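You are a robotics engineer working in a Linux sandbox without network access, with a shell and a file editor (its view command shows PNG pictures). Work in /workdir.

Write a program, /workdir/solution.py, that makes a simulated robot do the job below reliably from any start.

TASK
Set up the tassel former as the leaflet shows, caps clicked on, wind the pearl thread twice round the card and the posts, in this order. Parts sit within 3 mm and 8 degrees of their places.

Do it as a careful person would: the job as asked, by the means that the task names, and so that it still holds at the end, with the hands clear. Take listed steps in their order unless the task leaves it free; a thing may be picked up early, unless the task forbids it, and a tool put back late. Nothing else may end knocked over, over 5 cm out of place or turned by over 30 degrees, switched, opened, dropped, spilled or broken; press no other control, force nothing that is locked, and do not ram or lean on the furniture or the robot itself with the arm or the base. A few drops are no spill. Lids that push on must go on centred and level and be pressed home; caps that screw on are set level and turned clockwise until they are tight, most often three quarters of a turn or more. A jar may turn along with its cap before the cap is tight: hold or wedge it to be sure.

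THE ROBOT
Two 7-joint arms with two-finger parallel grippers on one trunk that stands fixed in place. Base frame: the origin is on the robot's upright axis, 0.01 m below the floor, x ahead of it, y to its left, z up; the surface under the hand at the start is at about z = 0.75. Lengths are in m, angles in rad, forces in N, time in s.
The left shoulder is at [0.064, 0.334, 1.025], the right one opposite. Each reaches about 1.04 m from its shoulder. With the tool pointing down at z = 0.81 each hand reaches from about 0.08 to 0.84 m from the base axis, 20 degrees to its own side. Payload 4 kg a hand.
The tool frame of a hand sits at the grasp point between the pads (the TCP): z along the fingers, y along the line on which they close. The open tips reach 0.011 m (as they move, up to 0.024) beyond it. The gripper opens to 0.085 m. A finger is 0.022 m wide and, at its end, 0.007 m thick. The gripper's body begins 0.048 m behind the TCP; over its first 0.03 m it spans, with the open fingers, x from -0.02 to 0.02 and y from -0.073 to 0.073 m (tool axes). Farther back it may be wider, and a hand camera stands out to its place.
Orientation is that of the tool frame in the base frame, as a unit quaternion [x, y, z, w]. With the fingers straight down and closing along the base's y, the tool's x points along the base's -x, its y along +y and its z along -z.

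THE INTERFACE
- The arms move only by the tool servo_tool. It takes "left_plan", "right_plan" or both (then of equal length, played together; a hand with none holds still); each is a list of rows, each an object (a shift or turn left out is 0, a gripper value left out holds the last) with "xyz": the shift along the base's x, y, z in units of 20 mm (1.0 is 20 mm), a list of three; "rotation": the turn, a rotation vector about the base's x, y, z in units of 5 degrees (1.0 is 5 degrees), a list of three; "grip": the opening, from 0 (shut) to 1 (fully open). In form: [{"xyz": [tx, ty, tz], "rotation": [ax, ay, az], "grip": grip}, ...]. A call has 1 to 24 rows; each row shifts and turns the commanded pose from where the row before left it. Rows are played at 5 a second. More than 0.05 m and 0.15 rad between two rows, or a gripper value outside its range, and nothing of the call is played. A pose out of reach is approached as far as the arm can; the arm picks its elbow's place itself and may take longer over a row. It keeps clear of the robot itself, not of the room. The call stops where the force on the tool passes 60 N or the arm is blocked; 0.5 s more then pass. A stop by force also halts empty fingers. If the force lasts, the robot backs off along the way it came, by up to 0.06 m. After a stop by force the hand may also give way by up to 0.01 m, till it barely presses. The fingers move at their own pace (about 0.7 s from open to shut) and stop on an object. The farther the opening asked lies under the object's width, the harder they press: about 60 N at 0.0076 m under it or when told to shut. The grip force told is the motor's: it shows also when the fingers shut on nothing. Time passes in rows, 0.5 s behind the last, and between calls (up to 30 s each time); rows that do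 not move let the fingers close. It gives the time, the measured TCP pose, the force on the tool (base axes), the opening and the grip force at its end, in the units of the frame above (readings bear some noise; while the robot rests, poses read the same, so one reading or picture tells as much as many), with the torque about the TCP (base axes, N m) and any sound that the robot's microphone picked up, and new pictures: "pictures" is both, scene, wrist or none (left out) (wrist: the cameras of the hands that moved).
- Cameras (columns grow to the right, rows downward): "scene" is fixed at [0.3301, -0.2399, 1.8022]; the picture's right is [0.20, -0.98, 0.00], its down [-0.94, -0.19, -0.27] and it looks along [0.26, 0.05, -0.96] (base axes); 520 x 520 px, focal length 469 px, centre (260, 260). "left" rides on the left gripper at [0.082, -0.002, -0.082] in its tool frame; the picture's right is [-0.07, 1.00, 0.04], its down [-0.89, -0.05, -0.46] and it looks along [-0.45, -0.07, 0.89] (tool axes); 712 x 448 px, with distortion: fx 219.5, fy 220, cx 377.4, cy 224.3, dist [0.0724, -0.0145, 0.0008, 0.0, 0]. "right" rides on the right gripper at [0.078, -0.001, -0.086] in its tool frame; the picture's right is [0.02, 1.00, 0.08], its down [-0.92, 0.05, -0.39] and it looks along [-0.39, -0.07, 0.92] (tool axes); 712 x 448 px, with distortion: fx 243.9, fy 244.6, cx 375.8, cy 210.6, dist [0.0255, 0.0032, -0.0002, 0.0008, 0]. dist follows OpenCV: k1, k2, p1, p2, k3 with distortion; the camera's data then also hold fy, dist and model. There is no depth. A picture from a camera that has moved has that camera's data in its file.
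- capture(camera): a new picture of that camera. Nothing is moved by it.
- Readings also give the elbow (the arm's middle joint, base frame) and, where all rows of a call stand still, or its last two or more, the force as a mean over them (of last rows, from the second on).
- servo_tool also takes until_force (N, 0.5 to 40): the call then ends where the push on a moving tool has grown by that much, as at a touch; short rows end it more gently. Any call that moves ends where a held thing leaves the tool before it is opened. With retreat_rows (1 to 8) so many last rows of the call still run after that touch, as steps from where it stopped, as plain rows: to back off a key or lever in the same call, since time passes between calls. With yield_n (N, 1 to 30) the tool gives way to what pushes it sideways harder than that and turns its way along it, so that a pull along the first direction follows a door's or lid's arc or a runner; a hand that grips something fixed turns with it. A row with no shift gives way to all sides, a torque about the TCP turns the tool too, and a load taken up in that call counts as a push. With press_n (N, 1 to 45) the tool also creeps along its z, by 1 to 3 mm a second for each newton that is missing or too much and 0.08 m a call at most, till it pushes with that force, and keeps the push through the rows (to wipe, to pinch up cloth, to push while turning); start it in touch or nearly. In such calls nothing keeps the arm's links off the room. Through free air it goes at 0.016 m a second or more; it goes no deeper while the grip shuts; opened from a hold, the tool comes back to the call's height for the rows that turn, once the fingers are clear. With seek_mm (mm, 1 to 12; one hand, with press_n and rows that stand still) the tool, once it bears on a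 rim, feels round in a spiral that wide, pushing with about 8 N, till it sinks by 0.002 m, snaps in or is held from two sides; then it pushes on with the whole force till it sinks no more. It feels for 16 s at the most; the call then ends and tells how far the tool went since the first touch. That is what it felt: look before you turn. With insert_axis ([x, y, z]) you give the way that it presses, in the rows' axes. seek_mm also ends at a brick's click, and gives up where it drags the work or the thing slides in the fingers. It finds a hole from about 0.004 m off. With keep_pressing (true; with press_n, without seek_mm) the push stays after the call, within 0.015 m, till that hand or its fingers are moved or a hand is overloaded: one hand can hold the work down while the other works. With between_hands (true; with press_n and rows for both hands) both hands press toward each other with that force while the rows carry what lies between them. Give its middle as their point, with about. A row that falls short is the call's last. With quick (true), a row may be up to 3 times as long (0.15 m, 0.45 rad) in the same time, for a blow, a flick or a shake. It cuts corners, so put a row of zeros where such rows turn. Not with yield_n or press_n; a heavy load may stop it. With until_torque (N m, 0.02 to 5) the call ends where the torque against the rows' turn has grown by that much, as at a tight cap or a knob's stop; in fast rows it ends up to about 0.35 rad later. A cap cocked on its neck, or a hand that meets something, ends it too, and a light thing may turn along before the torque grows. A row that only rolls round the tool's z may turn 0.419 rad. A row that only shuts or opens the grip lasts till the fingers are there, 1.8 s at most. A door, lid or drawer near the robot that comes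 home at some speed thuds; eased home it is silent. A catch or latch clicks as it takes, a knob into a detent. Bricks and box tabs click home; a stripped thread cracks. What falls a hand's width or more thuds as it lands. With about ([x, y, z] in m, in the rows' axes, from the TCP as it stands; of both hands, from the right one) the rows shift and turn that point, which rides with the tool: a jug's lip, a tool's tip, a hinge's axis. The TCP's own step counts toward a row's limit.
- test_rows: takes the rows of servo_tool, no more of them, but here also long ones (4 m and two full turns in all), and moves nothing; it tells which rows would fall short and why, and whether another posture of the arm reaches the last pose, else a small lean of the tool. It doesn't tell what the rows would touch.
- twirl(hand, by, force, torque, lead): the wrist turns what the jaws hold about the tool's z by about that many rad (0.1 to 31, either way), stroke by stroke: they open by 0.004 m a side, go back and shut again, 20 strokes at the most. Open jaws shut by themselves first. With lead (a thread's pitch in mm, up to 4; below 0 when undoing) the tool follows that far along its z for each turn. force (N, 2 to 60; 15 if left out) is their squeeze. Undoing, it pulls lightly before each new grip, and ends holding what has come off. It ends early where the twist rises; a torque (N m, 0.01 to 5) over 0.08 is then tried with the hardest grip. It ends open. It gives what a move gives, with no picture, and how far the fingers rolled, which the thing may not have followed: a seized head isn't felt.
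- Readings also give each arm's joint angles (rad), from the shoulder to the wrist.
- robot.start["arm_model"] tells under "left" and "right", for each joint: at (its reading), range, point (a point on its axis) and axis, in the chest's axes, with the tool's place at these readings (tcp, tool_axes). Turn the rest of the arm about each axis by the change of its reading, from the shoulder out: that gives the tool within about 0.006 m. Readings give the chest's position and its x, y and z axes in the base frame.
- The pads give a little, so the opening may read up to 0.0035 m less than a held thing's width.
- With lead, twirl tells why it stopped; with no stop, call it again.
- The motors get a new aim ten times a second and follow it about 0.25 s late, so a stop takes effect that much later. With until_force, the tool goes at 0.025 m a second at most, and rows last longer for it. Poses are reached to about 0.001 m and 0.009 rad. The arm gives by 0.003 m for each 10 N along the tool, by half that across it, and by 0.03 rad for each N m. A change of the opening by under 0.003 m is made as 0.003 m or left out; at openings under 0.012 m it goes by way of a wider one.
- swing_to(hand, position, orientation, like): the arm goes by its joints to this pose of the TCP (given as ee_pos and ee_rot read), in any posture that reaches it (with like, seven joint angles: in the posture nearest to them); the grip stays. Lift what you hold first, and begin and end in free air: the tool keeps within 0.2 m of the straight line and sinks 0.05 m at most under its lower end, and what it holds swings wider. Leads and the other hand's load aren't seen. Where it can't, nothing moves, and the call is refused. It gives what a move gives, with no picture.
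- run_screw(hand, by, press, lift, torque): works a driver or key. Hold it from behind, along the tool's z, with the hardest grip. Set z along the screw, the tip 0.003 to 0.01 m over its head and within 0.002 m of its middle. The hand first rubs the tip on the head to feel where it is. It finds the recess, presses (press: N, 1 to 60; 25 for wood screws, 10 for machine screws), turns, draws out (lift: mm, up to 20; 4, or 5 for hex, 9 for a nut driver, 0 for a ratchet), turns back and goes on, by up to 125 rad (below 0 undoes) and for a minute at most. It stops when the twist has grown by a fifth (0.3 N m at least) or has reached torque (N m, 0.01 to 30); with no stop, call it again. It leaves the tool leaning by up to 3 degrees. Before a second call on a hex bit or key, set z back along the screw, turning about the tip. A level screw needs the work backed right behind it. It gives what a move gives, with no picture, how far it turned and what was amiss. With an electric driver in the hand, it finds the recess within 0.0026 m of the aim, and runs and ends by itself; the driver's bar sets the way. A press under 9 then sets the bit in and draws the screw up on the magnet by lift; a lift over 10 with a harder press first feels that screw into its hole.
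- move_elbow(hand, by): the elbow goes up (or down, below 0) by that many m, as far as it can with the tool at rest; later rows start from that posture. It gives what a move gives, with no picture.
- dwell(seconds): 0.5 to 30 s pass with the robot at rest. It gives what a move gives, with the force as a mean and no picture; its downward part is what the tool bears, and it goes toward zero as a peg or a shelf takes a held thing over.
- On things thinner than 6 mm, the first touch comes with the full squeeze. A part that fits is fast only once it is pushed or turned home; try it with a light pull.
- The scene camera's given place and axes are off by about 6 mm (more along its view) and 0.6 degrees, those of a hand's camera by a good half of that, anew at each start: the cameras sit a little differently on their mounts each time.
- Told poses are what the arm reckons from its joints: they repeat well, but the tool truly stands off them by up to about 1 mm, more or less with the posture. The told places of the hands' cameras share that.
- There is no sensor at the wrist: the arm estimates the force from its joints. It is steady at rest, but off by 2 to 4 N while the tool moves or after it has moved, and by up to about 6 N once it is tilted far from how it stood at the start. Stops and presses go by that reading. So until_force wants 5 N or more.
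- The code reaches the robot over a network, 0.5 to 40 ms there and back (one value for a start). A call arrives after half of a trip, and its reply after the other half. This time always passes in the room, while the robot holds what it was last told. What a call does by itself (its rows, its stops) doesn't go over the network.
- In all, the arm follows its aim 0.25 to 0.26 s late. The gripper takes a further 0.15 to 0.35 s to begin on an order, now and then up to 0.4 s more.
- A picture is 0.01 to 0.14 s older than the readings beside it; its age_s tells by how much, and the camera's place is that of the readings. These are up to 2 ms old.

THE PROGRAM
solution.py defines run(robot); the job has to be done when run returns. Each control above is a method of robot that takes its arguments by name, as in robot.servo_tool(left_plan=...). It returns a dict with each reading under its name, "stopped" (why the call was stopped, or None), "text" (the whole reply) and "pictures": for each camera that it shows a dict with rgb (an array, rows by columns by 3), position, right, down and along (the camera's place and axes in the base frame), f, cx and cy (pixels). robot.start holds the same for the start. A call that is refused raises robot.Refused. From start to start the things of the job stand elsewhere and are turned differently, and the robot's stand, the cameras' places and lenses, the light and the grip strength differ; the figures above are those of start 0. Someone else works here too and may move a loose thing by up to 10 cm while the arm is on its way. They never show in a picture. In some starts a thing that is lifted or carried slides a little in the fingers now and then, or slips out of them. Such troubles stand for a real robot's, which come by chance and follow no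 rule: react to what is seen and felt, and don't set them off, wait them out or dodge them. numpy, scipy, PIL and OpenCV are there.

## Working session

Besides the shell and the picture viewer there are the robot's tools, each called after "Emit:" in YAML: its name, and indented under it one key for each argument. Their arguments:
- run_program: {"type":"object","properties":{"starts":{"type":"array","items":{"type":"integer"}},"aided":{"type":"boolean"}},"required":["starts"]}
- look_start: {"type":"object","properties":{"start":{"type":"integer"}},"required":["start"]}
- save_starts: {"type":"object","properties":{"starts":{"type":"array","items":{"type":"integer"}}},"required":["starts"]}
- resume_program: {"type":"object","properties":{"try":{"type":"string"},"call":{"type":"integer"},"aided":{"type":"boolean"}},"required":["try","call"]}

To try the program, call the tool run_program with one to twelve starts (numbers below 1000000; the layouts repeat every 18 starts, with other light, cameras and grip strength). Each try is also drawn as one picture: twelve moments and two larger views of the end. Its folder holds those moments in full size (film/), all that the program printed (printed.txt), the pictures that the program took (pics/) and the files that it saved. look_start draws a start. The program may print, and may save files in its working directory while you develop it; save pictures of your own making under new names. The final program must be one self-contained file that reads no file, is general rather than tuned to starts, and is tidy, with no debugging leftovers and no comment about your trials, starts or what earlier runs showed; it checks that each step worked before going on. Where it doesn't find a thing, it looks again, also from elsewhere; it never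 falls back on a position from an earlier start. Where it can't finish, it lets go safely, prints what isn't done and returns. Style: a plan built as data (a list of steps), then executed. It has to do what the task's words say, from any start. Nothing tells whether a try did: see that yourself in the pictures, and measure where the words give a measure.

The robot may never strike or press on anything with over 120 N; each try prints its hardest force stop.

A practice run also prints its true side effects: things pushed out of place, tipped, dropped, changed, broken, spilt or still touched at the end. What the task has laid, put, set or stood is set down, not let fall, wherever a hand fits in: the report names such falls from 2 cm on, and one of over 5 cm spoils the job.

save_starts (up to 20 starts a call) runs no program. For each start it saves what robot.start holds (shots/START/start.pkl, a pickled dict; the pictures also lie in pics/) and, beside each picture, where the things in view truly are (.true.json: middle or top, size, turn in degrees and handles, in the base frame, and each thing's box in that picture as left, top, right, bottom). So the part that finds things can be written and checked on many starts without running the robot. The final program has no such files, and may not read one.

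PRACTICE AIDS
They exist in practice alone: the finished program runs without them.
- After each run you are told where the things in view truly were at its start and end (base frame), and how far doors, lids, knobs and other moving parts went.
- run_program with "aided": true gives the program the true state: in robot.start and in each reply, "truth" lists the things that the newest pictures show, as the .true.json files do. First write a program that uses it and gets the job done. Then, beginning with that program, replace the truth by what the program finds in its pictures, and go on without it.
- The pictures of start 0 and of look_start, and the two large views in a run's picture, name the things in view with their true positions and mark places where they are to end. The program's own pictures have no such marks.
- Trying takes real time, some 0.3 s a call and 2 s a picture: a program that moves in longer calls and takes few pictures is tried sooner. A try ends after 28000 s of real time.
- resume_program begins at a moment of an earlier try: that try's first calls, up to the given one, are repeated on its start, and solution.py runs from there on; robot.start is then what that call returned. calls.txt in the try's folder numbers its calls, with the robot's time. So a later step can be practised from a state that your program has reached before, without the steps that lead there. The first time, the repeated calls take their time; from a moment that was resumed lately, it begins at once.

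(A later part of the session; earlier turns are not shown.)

```bash
cd /workdir; cat src/c_bench.py src/d_arm.py
```

```text
# ---------------------------------------------------------------- what is on the table

def spread(x, y, z, about_x, about_y, about_z):
    return np.array([x * MM, y * MM, z * MM, about_x * DEG, about_y * DEG, about_z * DEG])


# The ways in which each kind of part can lie, each with the turn after which it looks the same.
POSTURES = {
    "post": [(np.eye(4), 180), (turn(Y, 90), 360), (turn(X, 90), 360)],
    "collar": [(np.eye(4), 180), (turn(Y, 90), 180), (turn(X, 90), 180)],
    "card": [(np.eye(4), 180), (turn(Y, 90), 180), (turn(X, 90), 180), (turn(Y, 14), 360)],
    "cap": [(np.eye(4), 1), (turn(Y, 90), 360), (turn(Y, 125), 360), (turn(Y, 155), 360), (turn(Y, 180), 1)],
    "bead": [(turn(Y, 90), 180)],
}
FOUND, SURE = 0.3, 0.55
# How far right of the board's middle the things that are not of this job begin, in mm.
OTHER_THINGS = 430
# How much room it may take to get a fallen card up again.
ROOM_FOR_CARD = 0.14


class Part:
    def __init__(self, kind, shape, pose, merit=0):
        self.kind, self.shape, self.pose, self.merit = kind, shape, pose, merit
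        self.seat, self.misses, self.laid = None, 0, False

    @property
    def place(self):
        return self.pose[:3, 3]

    @property
    def upright(self):
        return self.pose[2, 2] > 0.9

    @property
    def flat(self):
        return self.kind == "card" and abs(self.pose[2, 0]) > 0.55

    @property
    def boxes(self):
        return self.shape.placed(self.pose)


class Bench:
    """The board, the stand and the parts, as far as they have been seen."""

    def __init__(self, board, stand, scale):
        self.board, self.stand, self.parts, self.leaflet = board, stand, [], []
        self.resize(scale)

    def resize(self, scale):
        self.scale, self.k, self.shapes = scale, scale * MM, make_shapes(scale)

    @classmethod
    def discover(cls, view):
        """A first idea of the board and the stand from one picture, or None."""
        view.expect("felt")
        middle = view.ground(view.camera.centre, WORK_HEIGHT)
        merit, board, scale = find_rectangle(view, middle, 0.35, (0.116, 0.236), span(30, 1.5),
                                             np.arange(0.87, 1.1, 0.02), 0.004)
        if merit < 0.65:
            return None
        view.expect("green")
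        merit, stand, _ = find_rectangle(view, board[:3, 3] + 0.012 * Z, 0.12, (0.05, 0.07), span(88, 2),
                                         [scale], 0.002)
        return cls(board, frame(-0.012 * Z) @ stand, scale) if merit > 0.55 else None

    def calibrate(self, views, finger_views, known):
        """Learn the camera's mounting error and colours, and where its arm finds the board and the stand."""
        camera, pad = views[0].camera, pad_shape()
        doubt = [0.002] * 3 + [1e-5] * 5 if known else [0.01, 0.01, 0.015, 0.03, 0.01, 0.01, 0.03, 0.04]
        doubt = np.r_[spread(4, 4, 4, 0.4, 0.4, 0.4), doubt]

        def state(x):
            return (nudged(camera.mount, x[:6]), nudged(self.board, [*x[6:9], 0, 0, x[9]]),
                    nudged(self.stand, [*x[6:8] + x[10:12], x[8], 0, 0, x[12]]))

        def layout(x):
            mount, board, stand = state(x)
            size = np.diag([1 + x[13]] * 3 + [1])
            things = [(view, self.shapes[name], pose @ size) for view in views
                      for name, pose in ((edges, board), ("stand", stand))]
            things += [(view, pad, view.tool @ np.diag([1, side, 1, 1]) @ frame([0, view.gap / 2, tip_reach(view.gap)]))
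                       for view in with_fingers for side in (-1, 1)]
            return [(view, shape, inv(view.told @ mount) @ pose) for view, shape, pose in things]

        for edges, with_fingers, reaches in (("felt", [], (20, 14, 10, 7)), ("board", [], (5, 4, 3, 2)),
                                             ("board", finger_views, (12, 8, 5, 3, 2, 1.5))):
            for view in views:
                view.expect(None)
            x = settle(layout, doubt, reaches)
            camera.mount, self.board, self.stand = state(x)
            self.resize(self.scale * (1 + x[13]))

        def tone_at(points):
            tones = [view.read(view.tone, carry(self.board, points * self.k)) for view in views]
            return np.median(np.concatenate([tone[seen] for tone, seen in tones]), 0)

        camera.white = tone_at(np.r_[lattice([-150, -180], span(250, 25), [-10]),
                                     lattice(span(100, 25), [-290, -265, 265], [-10])])
        camera.felt = (tone_at(lattice(span(100, 20), [-100, 110, 140, 170, 200], [0])) - camera.white)[1:]

    @property
    def table(self):
        return self.board[2, 3] - 10 * self.k

    def on_board(self, middle, half):
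        return self.board @ frame(np.array(middle) * self.k), np.array(half) * self.k

    def holders(self):
        return self.shapes["board"].placed(self.board)[1:]

    def find_leaflet(self, views):
        """Note where the leaflet leans, so that the hands keep off it. Tells whether it was seen."""
        shape = leaflet_shape()
        for view in views:
            view.expect(shape.colour)
        poses = np.array([self.board @ frame([x, y, -10 * self.k]) @ turn(Z, yaw) @ turn(Y, -55)
                          for x, y, yaw in lattice(np.arange(0.11, 0.26, 0.007), span(0.12, 0.01), span(8, 4))])
        doubt = spread(5, 5, 0.5, 0.2, 0.2, 2)
        pose = climb(views, shape, poses, doubt)
        self.leaflet = shape.placed(refine(views, shape, pose, doubt))[:1]
        return support(views, shape, pose[None])[0] > FOUND / 2

    def loose(self, kind):
        return [part for part in self.parts if part.kind == kind and part.seat is None]

    def solids(self, but=None):
        """Everything that stands on the table or on the board, as boxes."""
        parts = [box for part in self.parts if part is not but for box in part.boxes]
        return parts + self.holders() + self.shapes["stand"].placed(self.stand) + self.leaflet

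    def obstacles(self, but=None):
        """The solids, the room under the mounted caps, and the table right of the work, where other things lie."""
        eaves = [(pose @ frame(-0.04 * Z), half + [0.002, 0.002, 0.04]) for part in self.parts
                 if part.kind == "cap" and part.seat is not None and part is not but for pose, half in part.boxes]
        edge = OTHER_THINGS + max([0] + [self.astray(part.place) + 60 for part in self.parts])
        return self.solids(but) + eaves + [self.on_board((0, -edge - 270, 70), (400, 270, 90))]

    def astray(self, place):
        """How many mm a place lies within the part of the table where the other things are."""
        return -carry(inv(self.board), place)[1] / self.k - OTHER_THINGS

    def is_found(self, merit, pose):
        """Whether a fit is good enough; among the other things, which are not known, it has to be better."""
        return merit > FOUND and (merit > SURE or self.astray(pose[:3, 3]) < 0)

    def ground(self, wider=0):
        """The table and the board as boxes, the board wider by some mm."""
        return [self.on_board((0, 0, -30), (900, 1200, 20)), self.on_board((0, 0, -5), (120 + wider, 240 + wider, 5))]

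    def put_stand(self, pose):
        """Take the stand, with what is mounted on it, to be at this pose."""
        for part in self.parts:
            if part.seat is not None:
                part.pose = pose @ inv(self.stand) @ part.pose
        self.stand = pose

    def free_spots(self, part):
        """Level places with room around them, on the board and in front of it."""
        spots = carry(self.board, np.r_[lattice([-175, -215], span(200, 40), [-10]),
                                        lattice(span(60, 30), [140, 170], [0])] * self.k)
        spots = spots[spots[:, 1] < 0.08]
        for card in self.loose("card"):
            spots = spots[card.upright | (norm(spots - card.place, axis=1) > ROOM_FOR_CARD + 0.03)]
        if part.kind == "bead":
            middle = self.stand[:3, 3]
            spots = spots[np.argsort(-unit(spots - middle) @ (part.place - middle))[:8]]
        room = clearance(np.array([frame(spot) for spot in spots]), [(np.eye(4), 0.02 * Z)], self.obstacles(part))
        return spots[room >= min(0.07, room.max())]

    def floor(self, points, wider=0):
        """The height of the table, the board, a holder or the stand under each point."""
        height = np.full(points.shape[:-1], self.table)
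        for pose, half in self.ground(wider)[1:] + self.holders() + self.shapes["stand"].placed(self.stand):
            over = (np.abs((points - pose[:3, 3]) @ pose[:3, :2]) < half[:2]).all(-1)
            height[over] = pose[2, 3] + half[2]
        return height

    def rested(self, shape, poses):
        """The poses lowered onto what is under them, and tipped where the shape would tip."""
        arms = carry(poses, shape.skin) - poses[:, None, :3, 3]
        slopes = np.r_[[[0, 0]], [[s * np.cos(t), s * np.sin(t)] for s in (0.1, 0.2, 0.3, 0.42)
                                  for t in np.arange(12) * np.pi / 6]]
        needed = (self.floor(carry(poses, 0.92 * shape.skin)) - arms[..., 2])[..., None] - arms[..., :2] @ slopes.T
        heights = needed.max(1)
        best = (heights + 0.002 * norm(slopes, axis=1)).argmin(1)
        out = poses.copy()
        tips = Rotation.from_rotvec(np.c_[slopes[best, 1], -slopes[best, 0], 0 * best]).as_matrix()
        out[:, :3, :3], out[:, 2, 3] = tips @ poses[:, :3, :3], heights[np.arange(len(best)), best]
        return out

    def prepare(self, views, kind, but=None):
        """Make the pictures ready for a search for this kind of part."""
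        colour = self.shapes[kind].colour
        alike = [box for part in self.parts if part is not but and part.shape.colour == colour for box in part.boxes]
        if colour == "wood":
            alike += self.holders() + self.shapes["stand"].placed(self.stand)[1:]
            alike += [self.on_board((side * 116, 0, -5), (3.7, 240, 5)) for side in (-1, 1)]
            alike += [self.on_board((0, side * 236, -5), (120, 3.7, 5)) for side in (-1, 1)]
        for view in views:
            view.expect(colour, self.solids(but), alike, self.ground()[1:])

    def spots(self, views, shape, posture, middle, reach):
        """Places near middle where the pictures agree on the colour at the height of such a part."""
        cell = 0.003
        ticks = span(reach, cell)
        plane = lattice(ticks, ticks, [0]) + middle * [1, 1, 0]
        plane[:, 2] = np.minimum(self.floor(plane), self.board[2, 3] + 15 * self.k)
        size = np.ptp(carry(posture, shape.skin), axis=0)
        layers = []
        for level in (0.45, 0.8) if size[2] > 0.06 else (0.75,):
            readings = [view.read(view.match, plane + level * size[2] * Z) for view in views]
            count = sum(seen for _, seen in readings)
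            layers.append((sum(match * seen for match, seen in readings) - 0.2) / (count + 0.5))
        plan = np.clip(np.min(layers, 0) + 0.3, 0, 1).reshape(len(ticks), -1) ** 2
        wide = ndimage.grey_opening(ndimage.grey_closing(plan, 4), int((min(size[:2]) + 0.03) / cell))
        plan = np.maximum(plan - ndimage.grey_dilation(wide, 7), 0)
        blobs = ndimage.gaussian_filter(plan, max(size[:2].mean() / 3, 0.006) / cell)
        peaks = np.flatnonzero((blobs == ndimage.maximum_filter(blobs, 9)) & (blobs > 0.008))
        return plane[peaks[np.argsort(-blobs.ravel()[peaks])]]

    def guesses(self, shape, place, posture, reach, step):
        """Poses in which the shape could rest near this place, and how far off each may be."""
        lie, period = posture
        size, ticks = np.ptp(carry(lie, shape.skin), axis=0), span(reach, step)
        poses = np.array([frame(place + shift) @ turn(Z, yaw) @ lie for shift in lattice(ticks, ticks, [0])
                          for yaw in np.arange(0, period, 30 if size[:2].max() < 0.03 else 12)])
        if size[2] > 0.06:
            leaning = lie[2, 2] < 1
            feet = self.floor(carry(poses, shape.skin[:, 2].min() * Z[None])[:, 0] if leaning else place[None])
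            poses[:, 2, 3] = np.minimum(feet, self.board[2, 3] + 15 * self.k * leaning) - shape.skin[:, 2].min()
            return poses, spread(2, 2, 0.7, 1.5, 1.5, 8) * (1 + leaning)
        uneven = np.ptp(self.floor(carry(poses, shape.skin))) > 0
        tipping = (0.2 if uneven else 0.06) / size.max()
        return self.rested(shape, poses), spread(2, 2, 1, tipping, tipping, 6)

    def fit(self, views, shape, place, postures):
        """How well the pictures bear out the shape near this place, and its best pose."""
        def afloat(pose):
            return min(abs(carry(pose, shape.skin)[:, 2].min() - self.floor(pose[None, :3, 3])[0]), 0.005)

        results = []
        for posture in postures:
            poses, doubt = self.guesses(shape, place, posture, 0.007, 0.0035)
            pose = refine(views, shape, climb(views, shape, poses, doubt), doubt / 2)
            if posture[1] > 1:
                turned = nudged(pose, np.arange(0, posture[1], 15)[:, None] * spread(0, 0, 0, 0, 0, 1))
                pose = refine(views, shape, climb(views, shape, turned, doubt / 3), doubt / 2)
            if shape is self.shapes["post"] and pose[2, 2] < 0.9:
                either_way = np.array([pose, pose @ turn(X, 180)])
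                pose = either_way[support(views, self.shapes["pin"], either_way).argmax()]
            results.append((support(views, shape, pose[None])[0], pose))
        self.last = [round(r[0], 2) for r in results]  #DEV
        return max(results, key=lambda result: result[0] - 30 * afloat(result[1]) * (shape.colour == "red"))

    def search(self, views, kind, middle, reach, postures):
        """The part of this kind near middle that is not known yet and shows best, or None."""
        self.prepare(views, kind)
        shape, rough = self.shapes[kind], []

        def is_new(place):
            return ((self.astray(place) < 0 or self.astray(middle) > 0)
                    and all(norm(place - part.place) > 0.012 for part in self.parts if part.kind == kind))

        for posture in postures:
            for spot in list(filter(is_new, self.spots(views, shape, posture[0], middle, reach)))[:14]:
                poses = self.guesses(shape, spot, posture, 0.012 if kind in ("collar", "card") else 0.004, 0.004)[0]
                merit = support(views, shape, poses)
                rough.append((merit.max(), poses[merit.argmax(), :3, 3], posture))
        rough = sorted((guess for guess in rough if is_new(guess[1])), key=first, reverse=True)
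        results = [self.fit(views, shape, place, [posture]) for merit, place, posture in rough[:3]
                   if merit > rough[0][0] - 0.2]
        merit, pose = max((result for result in results if is_new(result[1][:3, 3])), key=first, default=(0, None))
        self.last = [round(r[0], 2) for r in results] + [round(r[0], 2) for r in rough]  #DEV
        return Part(kind, shape, pose, merit) if self.is_found(merit, pose) else None

    def gap_is_open(self, views):
        """Whether the stand's green shows between the posts, where the card's lower end belongs."""
        gap = carry(self.stand, lattice([0], span(8, 2), np.arange(53, 60)) * self.k)
        self.last = [np.mean(view.read(view.likeness("green"), gap)[0] > 0) for view in views]  #DEV
        return np.mean([view.read(view.likeness("green"), gap)[0] > 0 for view in views]) > 0.04

    def strands(self, views):
        """How many strands of the thread are seen to pass in front of both posts, above the collars."""
        heights, counts = np.arange(41, 112, 0.5), {-1: [], 1: []}
        for view, side, y in itertools.product(views, counts, (21, 24, 27, 30, 33)):
            line = carry(self.stand, lattice([-15], side * y + span(1.5, 0.75), heights) * self.k)
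            blue = view.read(view.rgb, line)[0][:, 2].reshape(-1, len(heights)).mean(0)
            ridges = ndimage.white_tophat(np.log(blue), 40)
            peaks = signal.find_peaks(ridges, height=max(0.3, 0.45 * ridges.max()), prominence=0.08)[0]
            counts[side].append(len(peaks))
        self.last = counts  #DEV
        return min(sorted(seen)[-2] for seen in counts.values())


# ---------------------------------------------------------------- the arms

WRIST_TO_TCP, UPPER_ARM, FOREARM, STRETCH = 0.3095, 0.421, 0.3144, 0.7275
# How far the elbow may stand out to the side, in degrees about the line from shoulder to wrist.
SWIVELS = np.arange(10, 105, 0.5)
# The joint angles that are used: clear of the joints' ends, and of a straight shoulder, elbow or wrist.
JOINT_RANGES = np.array([(-2.8, 2.8), (0.25, 2), (-2.8, 2.8), (0.28, 2.42), (-0.7, 2.75), (0.55, 1.92), (-2.85, 2.85)])
FULLY_OPEN = 0.085


class Trouble(Exception):
    """Something did not go as planned; the step may be tried again."""


def attitude(heading, lean, roll=0):
    """Tool axes with the fingers leaning from straight down toward a heading, the camera on top."""
    angles = np.stack(np.broadcast_arrays(heading, roll, np.negative(lean)), -1)
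    return Rotation.from_euler("ZXY", angles, degrees=True).as_matrix() * [1, -1, -1]


def raised(pose, height):
    return frame(height * Z) @ pose


class Arm:
    """One arm with its gripper and camera, and the part that it holds."""

    def __init__(self, robot, reading, name):
        self.robot, self.reading, self.name = robot, reading, name
        self.side, self.offset = 1 if name == "left" else -1, np.zeros(3)
        upright, level = reading["arm_model"][name]["point"][:2]
        self.shoulder = reading["chest position"] + np.r_[upright[:2], level[2]] @ reading["chest axes"]
        picture = reading["pictures"][name]
        self.camera, self.eye = Camera(picture), carry(inv(self.pose), picture["position"])
        self.other = self.part = self.hold = self.width = self.origin = None
        self.clicked = False

    def call(self, control, **arguments):
        try:
            reply = getattr(self.robot, control)(**arguments)
        except self.robot.Refused as refusal:
            raise Trouble(f"{control} was refused: {refusal}") from None
        self.reading.update(reply)
        self.clicked |= any(sound in str(reply.get("heard")) for sound in ("snap", "click"))
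        return reply

    def correct(self, offset):
        """From now on, take the arm to stand off its told place by this much."""
        self.offset, self.shoulder = self.offset + offset, self.shoulder + offset

    def read(self, what):
        return np.array(self.reading[f"{self.name}_{what}"], float)

    @property
    def pose(self):
        return frame(self.read("ee_pos") + self.offset, Rotation.from_quat(self.read("ee_rot")).as_matrix())

    @property
    def gap(self):
        return float(self.read("finger_gap"))

    @property
    def holding(self):
        return self.part is not None and self.gap > max(0.4 * self.width, self.width - 0.0033)

    def boxes(self, gap=None):
        return gripper_boxes(self.gap if gap is None else gap, self.eye)

    def placed(self, pose=None):
        return [((self.pose if pose is None else pose) @ local, half) for local, half in self.boxes()]

    def angles(self, poses):
        """Heading, lean and roll, with the heading in the range that this wrist can turn through."""
        euler = Rotation.from_matrix(poses[..., :3, :3] * [1, -1, -1]).as_euler("ZXY", degrees=True)
        middle = -70 * self.side
        return np.stack([wrap(euler[..., 0] - middle) + middle, -euler[..., 2], euler[..., 1]], -1)

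    def postures(self, poses, swivels):
        """The joint angles and the elbow's place for each tool pose and each swivel."""
        wrist = (poses[:, :3, 3] - WRIST_TO_TCP * poses[:, :3, 2] - self.shoulder)[:, None]
        reach = np.clip(norm(wrist, axis=-1, keepdims=True), 0.2, UPPER_ARM + FOREARM - 1e-4)
        line, out = unit(wrist), unit(np.cross(Z, wrist))
        along = (UPPER_ARM ** 2 - FOREARM ** 2 + reach ** 2) / (2 * reach)
        swivels = np.reshape(swivels, (-1, 1)) * DEG
        across = np.cross(line, out) * np.cos(swivels) + self.side * out * np.sin(swivels)
        elbow = along * line + np.sqrt(UPPER_ARM ** 2 - along ** 2) * across
        hinge = np.cross(across, line)
        upper, fore = (np.stack([np.cross(hinge, link), hinge, link], -1)
                       for link in (unit(elbow), unit(reach * line - elbow)))
        hand = np.swapaxes(fore, -1, -2) @ poses[:, None, :3, :3] * [-1, -1, 1]

        def ball(axes, first_sign):
            return [first_sign * np.arctan2(axes[..., 1, 2], axes[..., 0, 2]), np.arccos(axes[..., 2, 2].clip(-1, 1)),
                    self.side * np.arctan2(axes[..., 2, 1], -axes[..., 2, 0])]

        bend = np.arccos((upper[..., 2] * fore[..., 2]).sum(-1))
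        return np.stack(ball(upper, -self.side) + [bend] + ball(hand, self.side), -1), self.shoulder + elbow

    @property
    def swivel(self):
        return SWIVELS[norm(self.postures(self.pose[None], SWIVELS)[1][0] - self.read("elbow"), axis=1).argmin()]

    def eased(self, poses, hold=None, part=None):
        """The poses, leaned by a few degrees about the held part's foot where the arm is too short for them."""
        hold, part = (hold, part) if part else (self.hold, self.part)
        pivots = (poses @ hold)[:, :3, 3] + part.shape.skin[:, 2].min() * Z if part else poses[:, :3, 3]
        home, back = self.shoulder - pivots, poses[:, :3, 3] - WRIST_TO_TCP * poses[:, :3, 2] - pivots
        a, b = norm(home, axis=1), norm(back, axis=1)
        now, widest = np.arccos(np.clip([(home * back).sum(1), (a * a + b * b - STRETCH ** 2) / 2] / a / b, -1, 1))
        turns = unit(np.cross(back, home)) * np.clip(now - widest, 0, 4.5 * DEG)[:, None]
        levers = poses[:, :3, 3] - pivots
        return nudged(poses, np.c_[Rotation.from_rotvec(turns).apply(levers) - levers, turns])

    def comfort(self, poses, swivels):
        """For each tool pose and each swivel, the least margin to any limit and how awkward it is."""
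        joints, elbow = self.postures(poses, swivels)
        wound = (-self.side * self.angles(poses)[:, :1] - 70) * DEG
        joints[..., 6] = wound + wrap(joints[..., 6] - wound, 2 * np.pi)
        wrist = (poses[:, :3, 3] - WRIST_TO_TCP * poses[:, :3, 2])[:, None] + 0 * elbow
        over_table = [elbow[..., 2] - WORK_HEIGHT - 0.16, wrist[..., 2] - WORK_HEIGHT - 0.1]
        under_shelf = [np.maximum(1.28 - joint[..., 2], 0.5 - joint[..., 0]) for joint in (elbow, wrist)]
        margins = np.concatenate([joints - JOINT_RANGES[:, 0], JOINT_RANGES[:, 1] - joints,
                                  8 * np.stack(over_table + under_shelf + [wrist[..., 0] - 0.18], -1)], -1)
        return margins.min(-1), (np.maximum(1 - margins / 0.45, 0) ** 2).sum(-1) + ((swivels - 55) / 80) ** 2

    def strain(self, poses, slack=0.0):
        """How awkward each tool pose is for this arm (inf: out of reach)."""
        margin, cost = self.comfort(poses, np.arange(20, 100, 15))
        heading = self.angles(poses)[:, 0] * -self.side
        fine = (margin > -slack) & (np.abs(heading[:, None] - 70) < 165)
        return np.where(fine, cost, np.inf).min(1) + ((heading - 30) / 150) ** 2

    def prepare(self, poses, may_move=True):
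        """Move the elbow so that the arm gets as far along the poses as it can; tells how far to go.

        On its way the arm takes the postures that change its joints least, so the elbow drifts.
        """
        poses = np.array(poses)
        (joints, elbows), (margin, cost) = self.postures(poses, SWIVELS), self.comfort(poses, SWIVELS)
        now = SWIVELS.searchsorted(self.swivel)
        fine = margin > min(-0.08, margin[0, now] - 0.02)
        fine[1:, [0, -1]] = False
        track = [[now] + [start for start in range(10, len(SWIVELS), 15)
                          if may_move and fine[0, min(start, now):max(start, now) + 1].all()]]
        for before, after in zip(joints, joints[1:]):
            track.append(norm(after - before[track[-1], None], axis=-1).argmin(1))
        visited = np.arange(len(poses))[:, None], np.array(track)
        counts = fine[visited].cumprod(0).sum(0) - 1
        bother = (visited[1][0] != now) * (0.3 if len(poses) > 8 else 10)
        best = np.lexsort((cost[visited].mean(0) / 2 + cost[visited][-1] + bother, -counts))[0]
        if counts[best] < 1:
            raise Trouble(f"the {self.name} arm has no posture for its way")
        if best:
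            by = elbows[0, track[0][best], 2] - self.read("elbow")[2]
            self.call("move_elbow", hand=self.name, by=float(np.clip(by, -0.4, 0.4)))
            return len(poses) if self.twisted else self.prepare(poses, may_move=False)
        return counts[0] if counts[0] == len(poses) - 1 else max(1, 2 * counts[0] // 3)

    def aimed(self, eye, heading, lean):
        """The tool pose that puts the camera at this place."""
        axes = attitude(heading, lean)
        return frame(eye - axes @ self.eye, axes)

    def between(self, start, end, step, at_least=0):
        """Poses from start to end, close enough together to be rows."""
        a, b = self.angles(start), self.angles(end)
        count = int(max(norm(end[:3, 3] - start[:3, 3]) / step, norm(b - a) / 7, at_least)) + 1
        return [frame(place, attitude(*angles)) for place, angles in
                zip(np.linspace(start[:3, 3], end[:3, 3], count + 1)[1:], np.linspace(a, b, count + 1)[1:])]

    def move(self, legs, gap=None, **options):
        """Go through legs of (pose, step). Tells whether the tool touched something on the way."""
        way, poses = [self.pose], [self.pose]
        for pose, step in legs:
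            way += list(self.eased(np.array(self.between(way[-1], pose, step))))
        # A joint that is hurried lags, and the others make up for it, which throws the elbow off.
        haste = np.abs(wrap(np.diff(self.postures(np.array(way), [55, self.swivel])[0], axis=0) / DEG)).max((1, 2)) / 9
        for pose, count in zip(way[1:], haste):
            poses += self.between(poses[-1], pose, 0.045, min(count, 3))
        grip = {} if gap is None else {"grip": gap / FULLY_OPEN}
        while len(poses) > 1:
            count = 24 if options or len(poses) < 7 or self.twisted else min(24, self.prepare(poses))
            rows = [{"xyz": ((b - a)[:3, 3] / 0.02).tolist(),
                     "rotation": (Rotation.from_matrix((b @ inv(a))[:3, :3]).as_rotvec() / DEG / 5).tolist(), **grip}
                    for a, b in zip(poses[:count], poses[1:])]
            reply, poses = self.call("servo_tool", **{f"{self.name}_plan": rows}, **options), poses[count:]
            if self.part is not None and not self.holding:
                raise Trouble(f"the {self.part.kind} slipped out of the fingers")
            if reply["stopped"] or any("out of reach" in key for key in reply):
                if "until_force" in options:
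                    return True
                raise Trouble(f"the {self.name} arm did not get where it should")
        return False

    def go(self, pose, step=0.02, **options):
        return self.move([(pose, step)], **options)

    def grip(self, gap):
        self.call("servo_tool", **{f"{self.name}_plan": [{"grip": float(np.clip(gap / FULLY_OPEN, 0, 1))}]})

    def swing(self, pose):
        self.call("swing_to", hand=self.name, position=pose[:3, 3].tolist(),
                  orientation=Rotation.from_matrix(pose[:3, :3]).as_quat().tolist(),
                  like=self.postures(pose[None], 55)[0][0, 0].tolist())

    @property
    def twisted(self):
        """Whether the arm is in none of the postures that are planned with."""
        return norm(self.postures(self.pose[None], SWIVELS)[0][0] - self.read("joint angles"), axis=1).min() > 1

    def look(self):
        picture = self.call("capture", camera=self.name)["pictures"][self.name]
        picture = dict(picture, position=picture["position"] + self.offset)
        return View(self.camera, picture, self.placed() + self.other.placed(), self.pose, self.gap)
```

```bash
cd /workdir; cat src/e_plan.py
```

```text
# ---------------------------------------------------------------- choosing a grasp

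class Handling(NamedTuple):
    """How a kind of part is held and put in its place; lengths in mm."""
    widths: dict        # turn of the closing line from the part's y: (width, cost)
    grip_height: float  # of the gripped point, along the part's z
    offset: float       # how far that point may lie off the pads' middle line
    bite: tuple         # how far it lies inside the pads: at least, and at best
    lean: float         # of the fingers, at best
    seat: float = 0     # height of the part's middle over the stand's foot
    entry: float = 0    # height over the seat at which it meets what guides it
    hover: float = 0    # height over the seat at which it is lined up


def all_round(width):
    return {spin: (width, 0) for spin in range(0, 360, 15)}


HANDLING = {
    "post": Handling({0: (18, 0), 180: (18, 0), 90: (14, 0.8), 270: (14, 0.8)}, 39, 8, (2, 12), 30, 72, 20, 40),
    "collar": Handling({0: (37.2, 0), 180: (37.2, 0), 90: (33.2, 1), 270: (33.2, 1)}, 0, 4, (-2, 3), 33, 42, 92, 106),
    "card": Handling({90: (2, 0), 270: (2, 0)}, 36, 0, (11, 11), 22, 88, 80, 92),
    "cap": Handling(all_round(24), -2.5, 8, (2.4, 6), 18, 137, 9, 16),
    "bead": Handling(all_round(18), 0, 7, (2.5, 5), 20),
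}
ROUND = ("cap", "bead")
TWO_SIDED = ("collar", "card")
# A fallen card is lifted by one end to this slope, with the fingers this far open, and then taken by its faces.
SCOOP_SLOPE, SCOOP_GAP = 40, 0.016


class Grasp(NamedTuple):
    cost: float
    arm: Arm
    pick: np.ndarray        # the tool pose that takes the part
    width: float
    opening: float
    spin: float             # turn of the closing line from the part's y
    end_lean: float         # the lean at which the part lies as wanted
    put: np.ndarray = None  # the tool pose that sets it down
    short: float = 0        # the last bit of the way, which it slides by itself where the fingers do not fit


def seat_pose(bench, kind, side):
    return bench.stand @ frame(np.array([0, side * SOCKET_Y, HANDLING[kind].seat]) * bench.k)


def take_pose(bench, part, point, axes, width, end_lean, drop):
    """The tool pose with these axes that holds the point deepest while the fingertips clear the
    surface, here and (but for the drop allowed) where it is set down; and that depth in mm."""
    handling = HANDLING[part.kind]
    bites = lattice(span(handling.offset, 1), [0], np.arange(handling.bite[0], handling.bite[1] + 0.1, 0.4))
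    tips = (bites * [-1, 0, 1] * MM)[:, None] + CORNERS[::2] * [0.0105, width / 2 + 0.008, 0]
    here = point + tips @ axes.T
    spare = (4 if part.kind == "bead" else 1.2 + 2.5 * (part.misses % 2) * (part.kind == "collar")) * MM
    end_axes = attitude(0, end_lean)
    underside = ((carry(part.pose, part.shape.skin) - point) @ axes @ end_axes[2]).min()
    fine = ((here[..., 2] > bench.floor(here, 2.5) + spare) & (tips @ end_axes[2] > underside - drop)).all(1)
    depth = np.minimum(bites[:, 2], 12 - np.abs(bites[:, 0]) * 1.15)
    best = np.where(fine, depth - 0.1 * np.abs(bites[:, 0]), -np.inf).argmax()
    if not fine[best] or depth[best] < handling.bite[0]:
        return None, 0
    return frame(point - axes @ (bites[best] * [1, 0, -1] * MM + tip_reach(width) * Z), axes), depth[best]


def crowding(bench, arm, poses, gap, but):
    """A cost for how near the gripper comes to other things (inf where it would touch them)."""
    room = clearance(poses, arm.boxes(gap), bench.obstacles(but))
    above = clearance(poses, arm.boxes(gap), bench.ground(2.5))
    return np.where((room > 0.0015) & (above > -0.0005), (0.003 / np.maximum(room, 0.001)) ** 1.5, np.inf)


def tip_at(place, axes, gap, side=0):
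    """The tool pose with the leading corner of a leaning fingertip at the place (side 0: midway between both)."""
    return frame(place - axes @ [-0.008, side * gap / 2, tip_reach(gap)], axes)


def lying(place, direction):
    return frame(place) @ turn(Z, direction) @ turn(Y, 90)


def scoop_way(bench, card, pinch):
    """Tool poses that lead the lower finger under the end of a lying card and lift it on an arc."""
    out, length = -unit(card[:3, 2] * [1, 1, 0] * (pinch[:3, 2] @ card[:3, 2])), 80 * bench.k
    axes = turn(np.cross(out, Z), SCOOP_SLOPE)[:3, :3] @ pinch[:3, :3]
    hinge = np.r_[card[:2, 3], bench.table + 0.0065] - (length / 2 + 0.008) * out
    places = [hinge + length * (np.cos(slope) * out + np.sin(slope) * Z) - 0.005 * slope * out
              for slope in np.linspace(0, SCOOP_SLOPE * DEG, 5)]
    return np.array([tip_at(place, axes, SCOOP_GAP, -np.sign(axes[2, 1]))
                     for place in [places[0] + 0.02 * out] + places])


def overhangs(bench, cards, by):
    """Whether the top end of each lying card stands out over the board's edge by so many mm."""
    return bench.floor(carry(cards, lattice([0], [-12, 12], [40 - by]) * bench.k)).max(-1) == bench.table


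def scoops(bench, arm, card):
    """The ways to take a card that lies on the board by its overhanging end."""
    found = []
    for end, heading, lean in itertools.product((0, 180), (90, -90), range(15, 51, 7)):
        pose = lying(card.place, bearing(card.pose[:3, 2]) + end)
        if overhangs(bench, pose, 10) and not overhangs(bench, pose, 32):
            pinch = pose @ tip_at(34 * bench.k * Z, attitude(heading, lean), 0)
            way = scoop_way(bench, pose, pinch)
            cost = lean / 15 + (arm.strain(way) + crowding(bench, arm, raised(way, 0.003), SCOOP_GAP, card)).max()
            found.append(Grasp(cost, arm, pinch, 2 * bench.k, SCOOP_GAP, 90, lean))
    return [grasp for grasp in found if np.isfinite(grasp.cost)]


def grasps(bench, arm, part, tilt, drop):
    """The best ways to take the part such that it can be set down with its axis at this tilt."""
    handling, axes, found = HANDLING[part.kind], part.pose[:3, :3], []
    if part.flat:
        return scoops(bench, arm, part)
    if part.kind == "bead":
        axes = turn(Z, bearing(axes[:, 2]))[:3, :3]
    elif part.kind == "cap":
        level = unit(np.cross(Z + 1e-4 * X, axes[:, 2]))
        axes = np.c_[np.cross(level, axes[:, 2]), level, axes[:, 2]]
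    chance = np.random.default_rng(part.misses)
    lowered = range(0, 90, 20) if part.kind == "post" and not part.upright else [0]
    for (spin, (width, cost)), lower in itertools.product(handling.widths.items(), lowered):
        line, width = axes @ turn(Z, spin)[:3, 1], width * bench.k
        point = carry(part.pose, (handling.grip_height - lower) * bench.k * Z)
        if abs(line[2]) > 0.55:
            continue
        cost += lower / 60 + 2 * line[2] ** 2 + 2 * np.sin(spin * DEG) ** 2 * (part.kind == "bead")
        for lean in range(-25, 76, 5):
            tool = attitude(bearing(line) - 90, lean, np.arcsin(line[2]) / DEG)
            axis = axes[:, 2] @ tool
            upright = np.arctan2(axis[0], -axis[2]) / DEG
            end_lean = wrap(upright + tilt - 20, 180 if part.kind in TWO_SIDED else 360) + 20
            if not -50 < end_lean < 80:
                continue
            pick, depth = take_pose(bench, part, point, tool, width, end_lean, drop)
            if pick is not None:
                total = (cost + abs(end_lean - handling.lean) / 35 + ((lean - 25) / 60) ** 2
                         + (handling.bite[1] - depth) / (1 + np.ptp(handling.bite))
                         + 0.3 * min(part.misses, 3) * chance.random())
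                found += [Grasp(total + dearer, arm, pick, width, width + more, spin, end_lean)
                          for more, dearer in ((0.014, 0), (0.007, 0.5))]
    if not found:
        return []
    picks, openings = np.array([grasp.pick for grasp in found]), np.array([grasp.opening for grasp in found])
    costs = np.array([grasp.cost for grasp in found]) + arm.strain(picks) / 2 + arm.strain(raised(picks, 0.05)) / 2
    for opening in np.unique(openings[np.isfinite(costs)]):
        chosen = (openings == opening) & np.isfinite(costs)
        costs[chosen] += crowding(bench, arm, picks[chosen], opening, part)
    return [found[i]._replace(cost=costs[i]) for i in np.argsort(costs)[:24] if np.isfinite(costs[i])]


def with_put(bench, part, grasp, places, headings, hover):
    """The grasp with the best of the tool poses that bring the part's middle to one of the places."""
    arm, hold = grasp.arm, inv(grasp.pick) @ part.pose
    puts = np.array([frame(place - axes @ hold[:3, 3], axes) for place in places
                     for axes in attitude(np.asarray(headings), grasp.end_lean)])
    over = arm.eased(raised(puts, hover), hold, part)
    costs = (arm.strain(puts) + arm.strain(over)) / 2 + 30 * norm((over - puts)[:, :3, 2], axis=1)
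    costs += norm(puts[:, :3, 3] - part.place, axis=1)
    chosen = np.argsort(costs)[:30]
    costs = costs[chosen] + crowding(bench, arm, raised(puts[chosen], 0.002), grasp.width + 0.006, part)
    return grasp._replace(cost=grasp.cost + costs.min(), put=puts[chosen[costs.argmin()]])


def cheapest(options):
    best = min(options, key=first, default=None)
    return best if best is not None and np.isfinite(best.cost) else None


def plan_to_seat(bench, arms, part, side):
    """A grasp with which the part can go straight to its seat, or None."""
    seat, hover = seat_pose(bench, part.kind, side), HANDLING[part.kind].hover * bench.k
    choices = [grasp._replace(cost=grasp.cost + 0.25 * arm.side) for arm in arms
               for grasp in grasps(bench, arm, part, 0, -0.0005) if part.kind == "post" or 0 <= grasp.end_lean < 61]
    for short in (0, 0.005, 0.01, 0.015) if part.kind == "card" else (0,):
        options = []
        for grasp in choices:
            turns = np.arange(0, 360, 15) if part.kind in ROUND else np.array([0, 180]) + grasp.spin
            options.append(with_put(bench, part, grasp._replace(short=short), [seat[:3, 3] + short * Z],
                                    bearing(seat[:3, 0]) + turns, hover + 0.003 - short))
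        if cheapest(options):
            return cheapest(options)
    return None


def plan_to_spot(bench, arms, part):
    """A grasp with which the part can be set down at a free spot: upright, or else on its side,
    near the robot and with its top to the left, from where it is easy to take again."""
    if part.kind == "card":
        return None
    spots, options = bench.free_spots(part), []
    for arm, tilt in itertools.product(arms, (0,) if part.upright else (0, 90, -90)):
        for grasp in grasps(bench, arm, part, tilt, 0.002)[:12]:
            turned = attitude(0, grasp.end_lean) @ grasp.pick[:3, :3].T @ part.pose[:3, :3]
            places, headings, detour = spots - (part.shape.skin @ turned[2]).min() * Z, np.arange(0, 360, 20), 1.2
            if tilt:
                places = places[places[:, 0] < places[:, 0].min() + 0.12]
                headings = 80 - bearing(turned[:, 2]) + span(40, 20)
                detour = 20 if part.laid else 3.2 if part.kind == "post" else 6
            options.append(with_put(bench, part, grasp._replace(cost=grasp.cost + detour), places, headings, 0.05))
    return cheapest(options)


def footing(bench, card):
    """A fallen card's pose when laid level, its outline as a column, and the things that it does not lie on."""
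    skin, others = carry(card.pose, card.shape.skin), []
    for pose, half in bench.obstacles(card):
        near = norm(np.maximum(np.abs(carry(inv(pose), skin)) - half, 0), axis=1) < 0.005
        if not (skin[near, 2] > carry(pose, CORNERS * half)[:, 2].max() - 0.003).any():
            others.append((pose, half))
    flat = lying(np.r_[card.place[:2], bench.board[2, 3] + bench.k], bearing(card.pose[:3, 2]))
    return flat, [(np.eye(4), np.array([30, 24, 40]) * bench.k)], others


def ways_out(bench, part):
    """The straight, free slides that bring the part into the open or nearer, the best first.

    A card has to end on the board, from whose edge it can be taken.
    """
    things, is_card = bench.obstacles(part), part.kind == "card"
    if not is_card and bench.floor(part.place[None])[0] == bench.table:
        things += bench.ground()[1:]
    start, body, blocks = footing(bench, part) if part.flat else (part.pose, part.shape.boxes, things)
    found, lengths, chance = [], np.arange(0, 0.4, 0.005), np.random.default_rng(part.misses)
    for direction in bearing(part.pose[:3, 2] if part.flat else bench.board[:3, 0]) + np.arange(0, 360, 15):
        shifts = lengths[:, None] * turn(Z, direction)[:3, 0]
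        poses = nudged(start, np.c_[shifts, 0 * shifts])
        room, open_room = clearance(poses, body, blocks), clearance(poses, body, things)
        free = (room > min(room[0], 0.004) - 0.004).cumprod() * (lengths > (0.01 if part.flat else 0.025))
        aslant = np.sin(2 * (direction - bearing(part.pose[:3, 2])) * DEG) ** 2
        costs = lengths - 20 * np.minimum(open_room, 0.005 if is_card else 0.035)
        if is_card:
            costs += 0.08 * aslant + 0.7 * shifts[:, 0] + 0.4 * (open_room < 0)
            free *= bench.floor(poses[:, :3, 3], -15) > bench.table
        else:
            costs += 0.5 * aslant * (part.kind == "post") + 4 * np.maximum(poses[:, 0, 3], 0.65)
        if free.any():
            best = np.where(free, costs, np.inf).argmin()
            found.append((costs[best] + 0.02 * part.misses ** 2 * chance.random(), shifts[best]))
    return [shift for _, shift in sorted(found, key=first)]


def plan_push(bench, arms, part):
    """An arm, a tool pose and a shift by which the shut fingertips push the part to a better place, and
    how far they go before they meet it; or None. For a fallen card they skim what it lies on."""
    for shift, arm in itertools.product(ways_out(bench, part), arms):
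        along, skin = unit(shift), carry(part.pose, part.shape.skin) - part.place
        rear = min(skin[np.abs(skin @ np.cross(Z, along)) < (0.012 if part.flat else 0.025)], key=along.dot)
        heights, backs, asides = span(0.003, 0.003), [0.025], span(0.018 if part.kind == "card" else 0.006, 0.006)
        if part.flat:
            heights = np.unique(bench.floor(part.place + 1.15 * skin)) + 0.002 - part.place[2]
            heights, backs = heights[heights < max(rear[2] + 0.004, heights[0] + MM)], (0.007, 0.012, 0.018, 0.025)
        turns, leans, asides, heights, backs = lattice(span(120, 30), (10, 22, 35), asides, heights, backs).T
        places = part.place + np.c_[rear @ along - backs, asides, heights] @ [along, np.cross(Z, along), Z]
        poses = np.array([tip_at(place, axes, 0) for place, axes in
                          zip(places, attitude(bearing(bench.board[:3, 0]) + turns, leans))])
        rooms = np.array([clearance(frame(move) @ poses, arm.boxes(0), part.boxes)
                          for move in [0.01 * Z, *(np.arange(0, 0.045, 0.003)[:, None] * along - MM * Z)]])
        leads = 0.003 * (rooms[2:] > 0).cumprod(0).sum(0)
        costs = 100 * np.abs(asides) + (leans / 10 + 100 * backs if part.flat else 100 * np.abs(heights))
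        costs[(rooms[:2].min(0) < 0.002) | (rooms.min(0) > 0)] = np.inf
        for distance in np.linspace(0, norm(shift) + 0.02 * (not part.flat), 12):
            fine = np.isfinite(costs)
            if fine.any():
                pushing = frame(distance * along) @ poses[fine]
                costs[fine] += (arm.strain(pushing) + crowding(bench, arm, pushing, 0, part)) / 12
        if np.isfinite(costs.min()):
            return arm, poses[costs.argmin()], shift + leads[costs.argmin()] * along, leads[costs.argmin()]
    return None


def ways_to_edge(bench, arms, card):
    """The first poses of free ways on which a card that lies on the board slides to where it can be scooped up."""
    (flat, column, _), things = footing(bench, card), bench.obstacles(card)
    shifts = lattice(span(0.2, 0.004), span(0.1, 0.004), [0], [0], [0], span(120, 5) * DEG)
    shifts = shifts[np.argsort(norm(shifts, axis=1))]
    inside = bench.floor(card.place + shifts[:, :3], -10) > bench.table
    shifts = shifts[inside | ~inside[0] & (norm(shifts, axis=1) < 0.05)]
    room = clearance(nudged(flat, shifts), column, things)
    shifts, room = (values[room > min(room[0], 0) - 0.001] for values in (shifts, room))
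    poses, tree = nudged(flat, shifts), KDTree(shifts * [1, 1, 0, 0, 0, 0.045])
    steps = tree.sparse_distance_matrix(tree, 0.007, output_type="coo_matrix")
    steps.data *= 1 + 10 * np.maximum(1 - room[steps.col] / 0.005, 0) ** 2
    costs, before = dijkstra(steps, indices=0, return_predecessors=True)
    ends = np.where(overhangs(bench, poses, 15)[:, None, None], poses, poses @ turn(X, 180))
    costs += 0.1 * np.sin(2 * (bearing(ends[:, :3, 2]) - bearing(bench.board[:3, 0])) * DEG) ** 2
    costs[~overhangs(bench, ends, 15) | overhangs(bench, ends, 19)] = np.inf
    cleared = copy.copy(bench)
    cleared.parts = [part for part in bench.parts if part is not card]
    while np.isfinite(costs.min()):
        way = [costs.argmin()]
        costs[tree.query_ball_point(tree.data[way[0]], 0.009)] = np.inf
        if all(plan_to_seat(cleared, arms, Part("card", card.shape, ends[way[0]] @ turn(X, error)), 0)
               for error in (-6, 6)):
            while way[-1]:
                way.append(before[way[-1]])
            yield poses[[0] + way[:-1:2][:-9:-1]]


def plan_slide(bench, arms, card):
    """An arm, an opening, whether to press, and tool poses that slide a card toward the board's edge; or None.

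    The fingers lead it loosely between them, for as long as it goes along with them that way. Where
    they don't fit beside it, they press on it, far apart so that it turns with the hand.
    """
    chance = np.random.default_rng(card.misses)
    holds = [(2 + lean / 30 + 4 * abs(np.cos(spin * DEG)), 0.024 if abs(wrap(spin, 180)) < 60 else 0.044, spin, lean,
              0 * Z) for spin, lean in lattice(range(0, 360, 18), (8, 20, 32))]
    for spin, size, loose in ((0, 48, Z), (90, 80, Y)):
        cost, gap = 0.4 * card.misses * chance.uniform(-1, 1), min(size * bench.k + 0.005, FULLY_OPEN)
        holds += [(cost, gap, spin + flip, 0, loose) for flip in (0, 180)]
    for way in itertools.islice(ways_to_edge(bench, arms, card), 8):
        options, walked = [], inv(way[0]) @ way
        for arm, (cost, gap, spin, lean, loose) in itertools.product(arms, holds):
            poses = way @ inv(way[0]) @ tip_at(way[0, :3, 3], attitude(bearing(way[0, :3, 2]) + spin, lean), gap)
            bother = (arm.strain(poses) + crowding(bench, arm, raised(poses, 0.002), gap, card) / 2) / 2
            count = (np.isfinite(bother) & (np.abs(walked[:, :3, 3] @ loose) < 0.012)).cumprod().sum()
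            end, play = walked[count - 1], 0.008 * loose.any()
            gain = norm(end[:3, 3] * (1 - loose)) + 0.03 * norm(end[:3, 2] - Z) - play
            if count > 1 and gain > 0:
                options.append((cost + bother[:count].max() + 0.02 / gain, arm, gap, lean > 0, poses[:count]))
        if options:
            return min(options, key=first)[1:]
    return None


def winding_way(start, end):
    """Evenly spaced bearings and places, in the stand's frame, on a rounded loop about the former."""
    bearings = np.linspace(start, end, 1000)
    ahead, left = np.cos(bearings * DEG), np.sin(bearings * DEG)
    radius = ((ahead / np.where(ahead > 0, 0.078, 0.04)) ** 4 + (left / 0.105) ** 4) ** -0.25
    places = np.c_[radius * ahead, radius * left, np.full(len(radius), 0.108)]
    walked = np.r_[0, np.cumsum(norm(np.diff(places, axis=0), axis=1))]
    chosen = np.r_[np.searchsorted(walked, np.arange(0, walked[-1], 0.012)), -1]
    return bearings[chosen], places[chosen]
```

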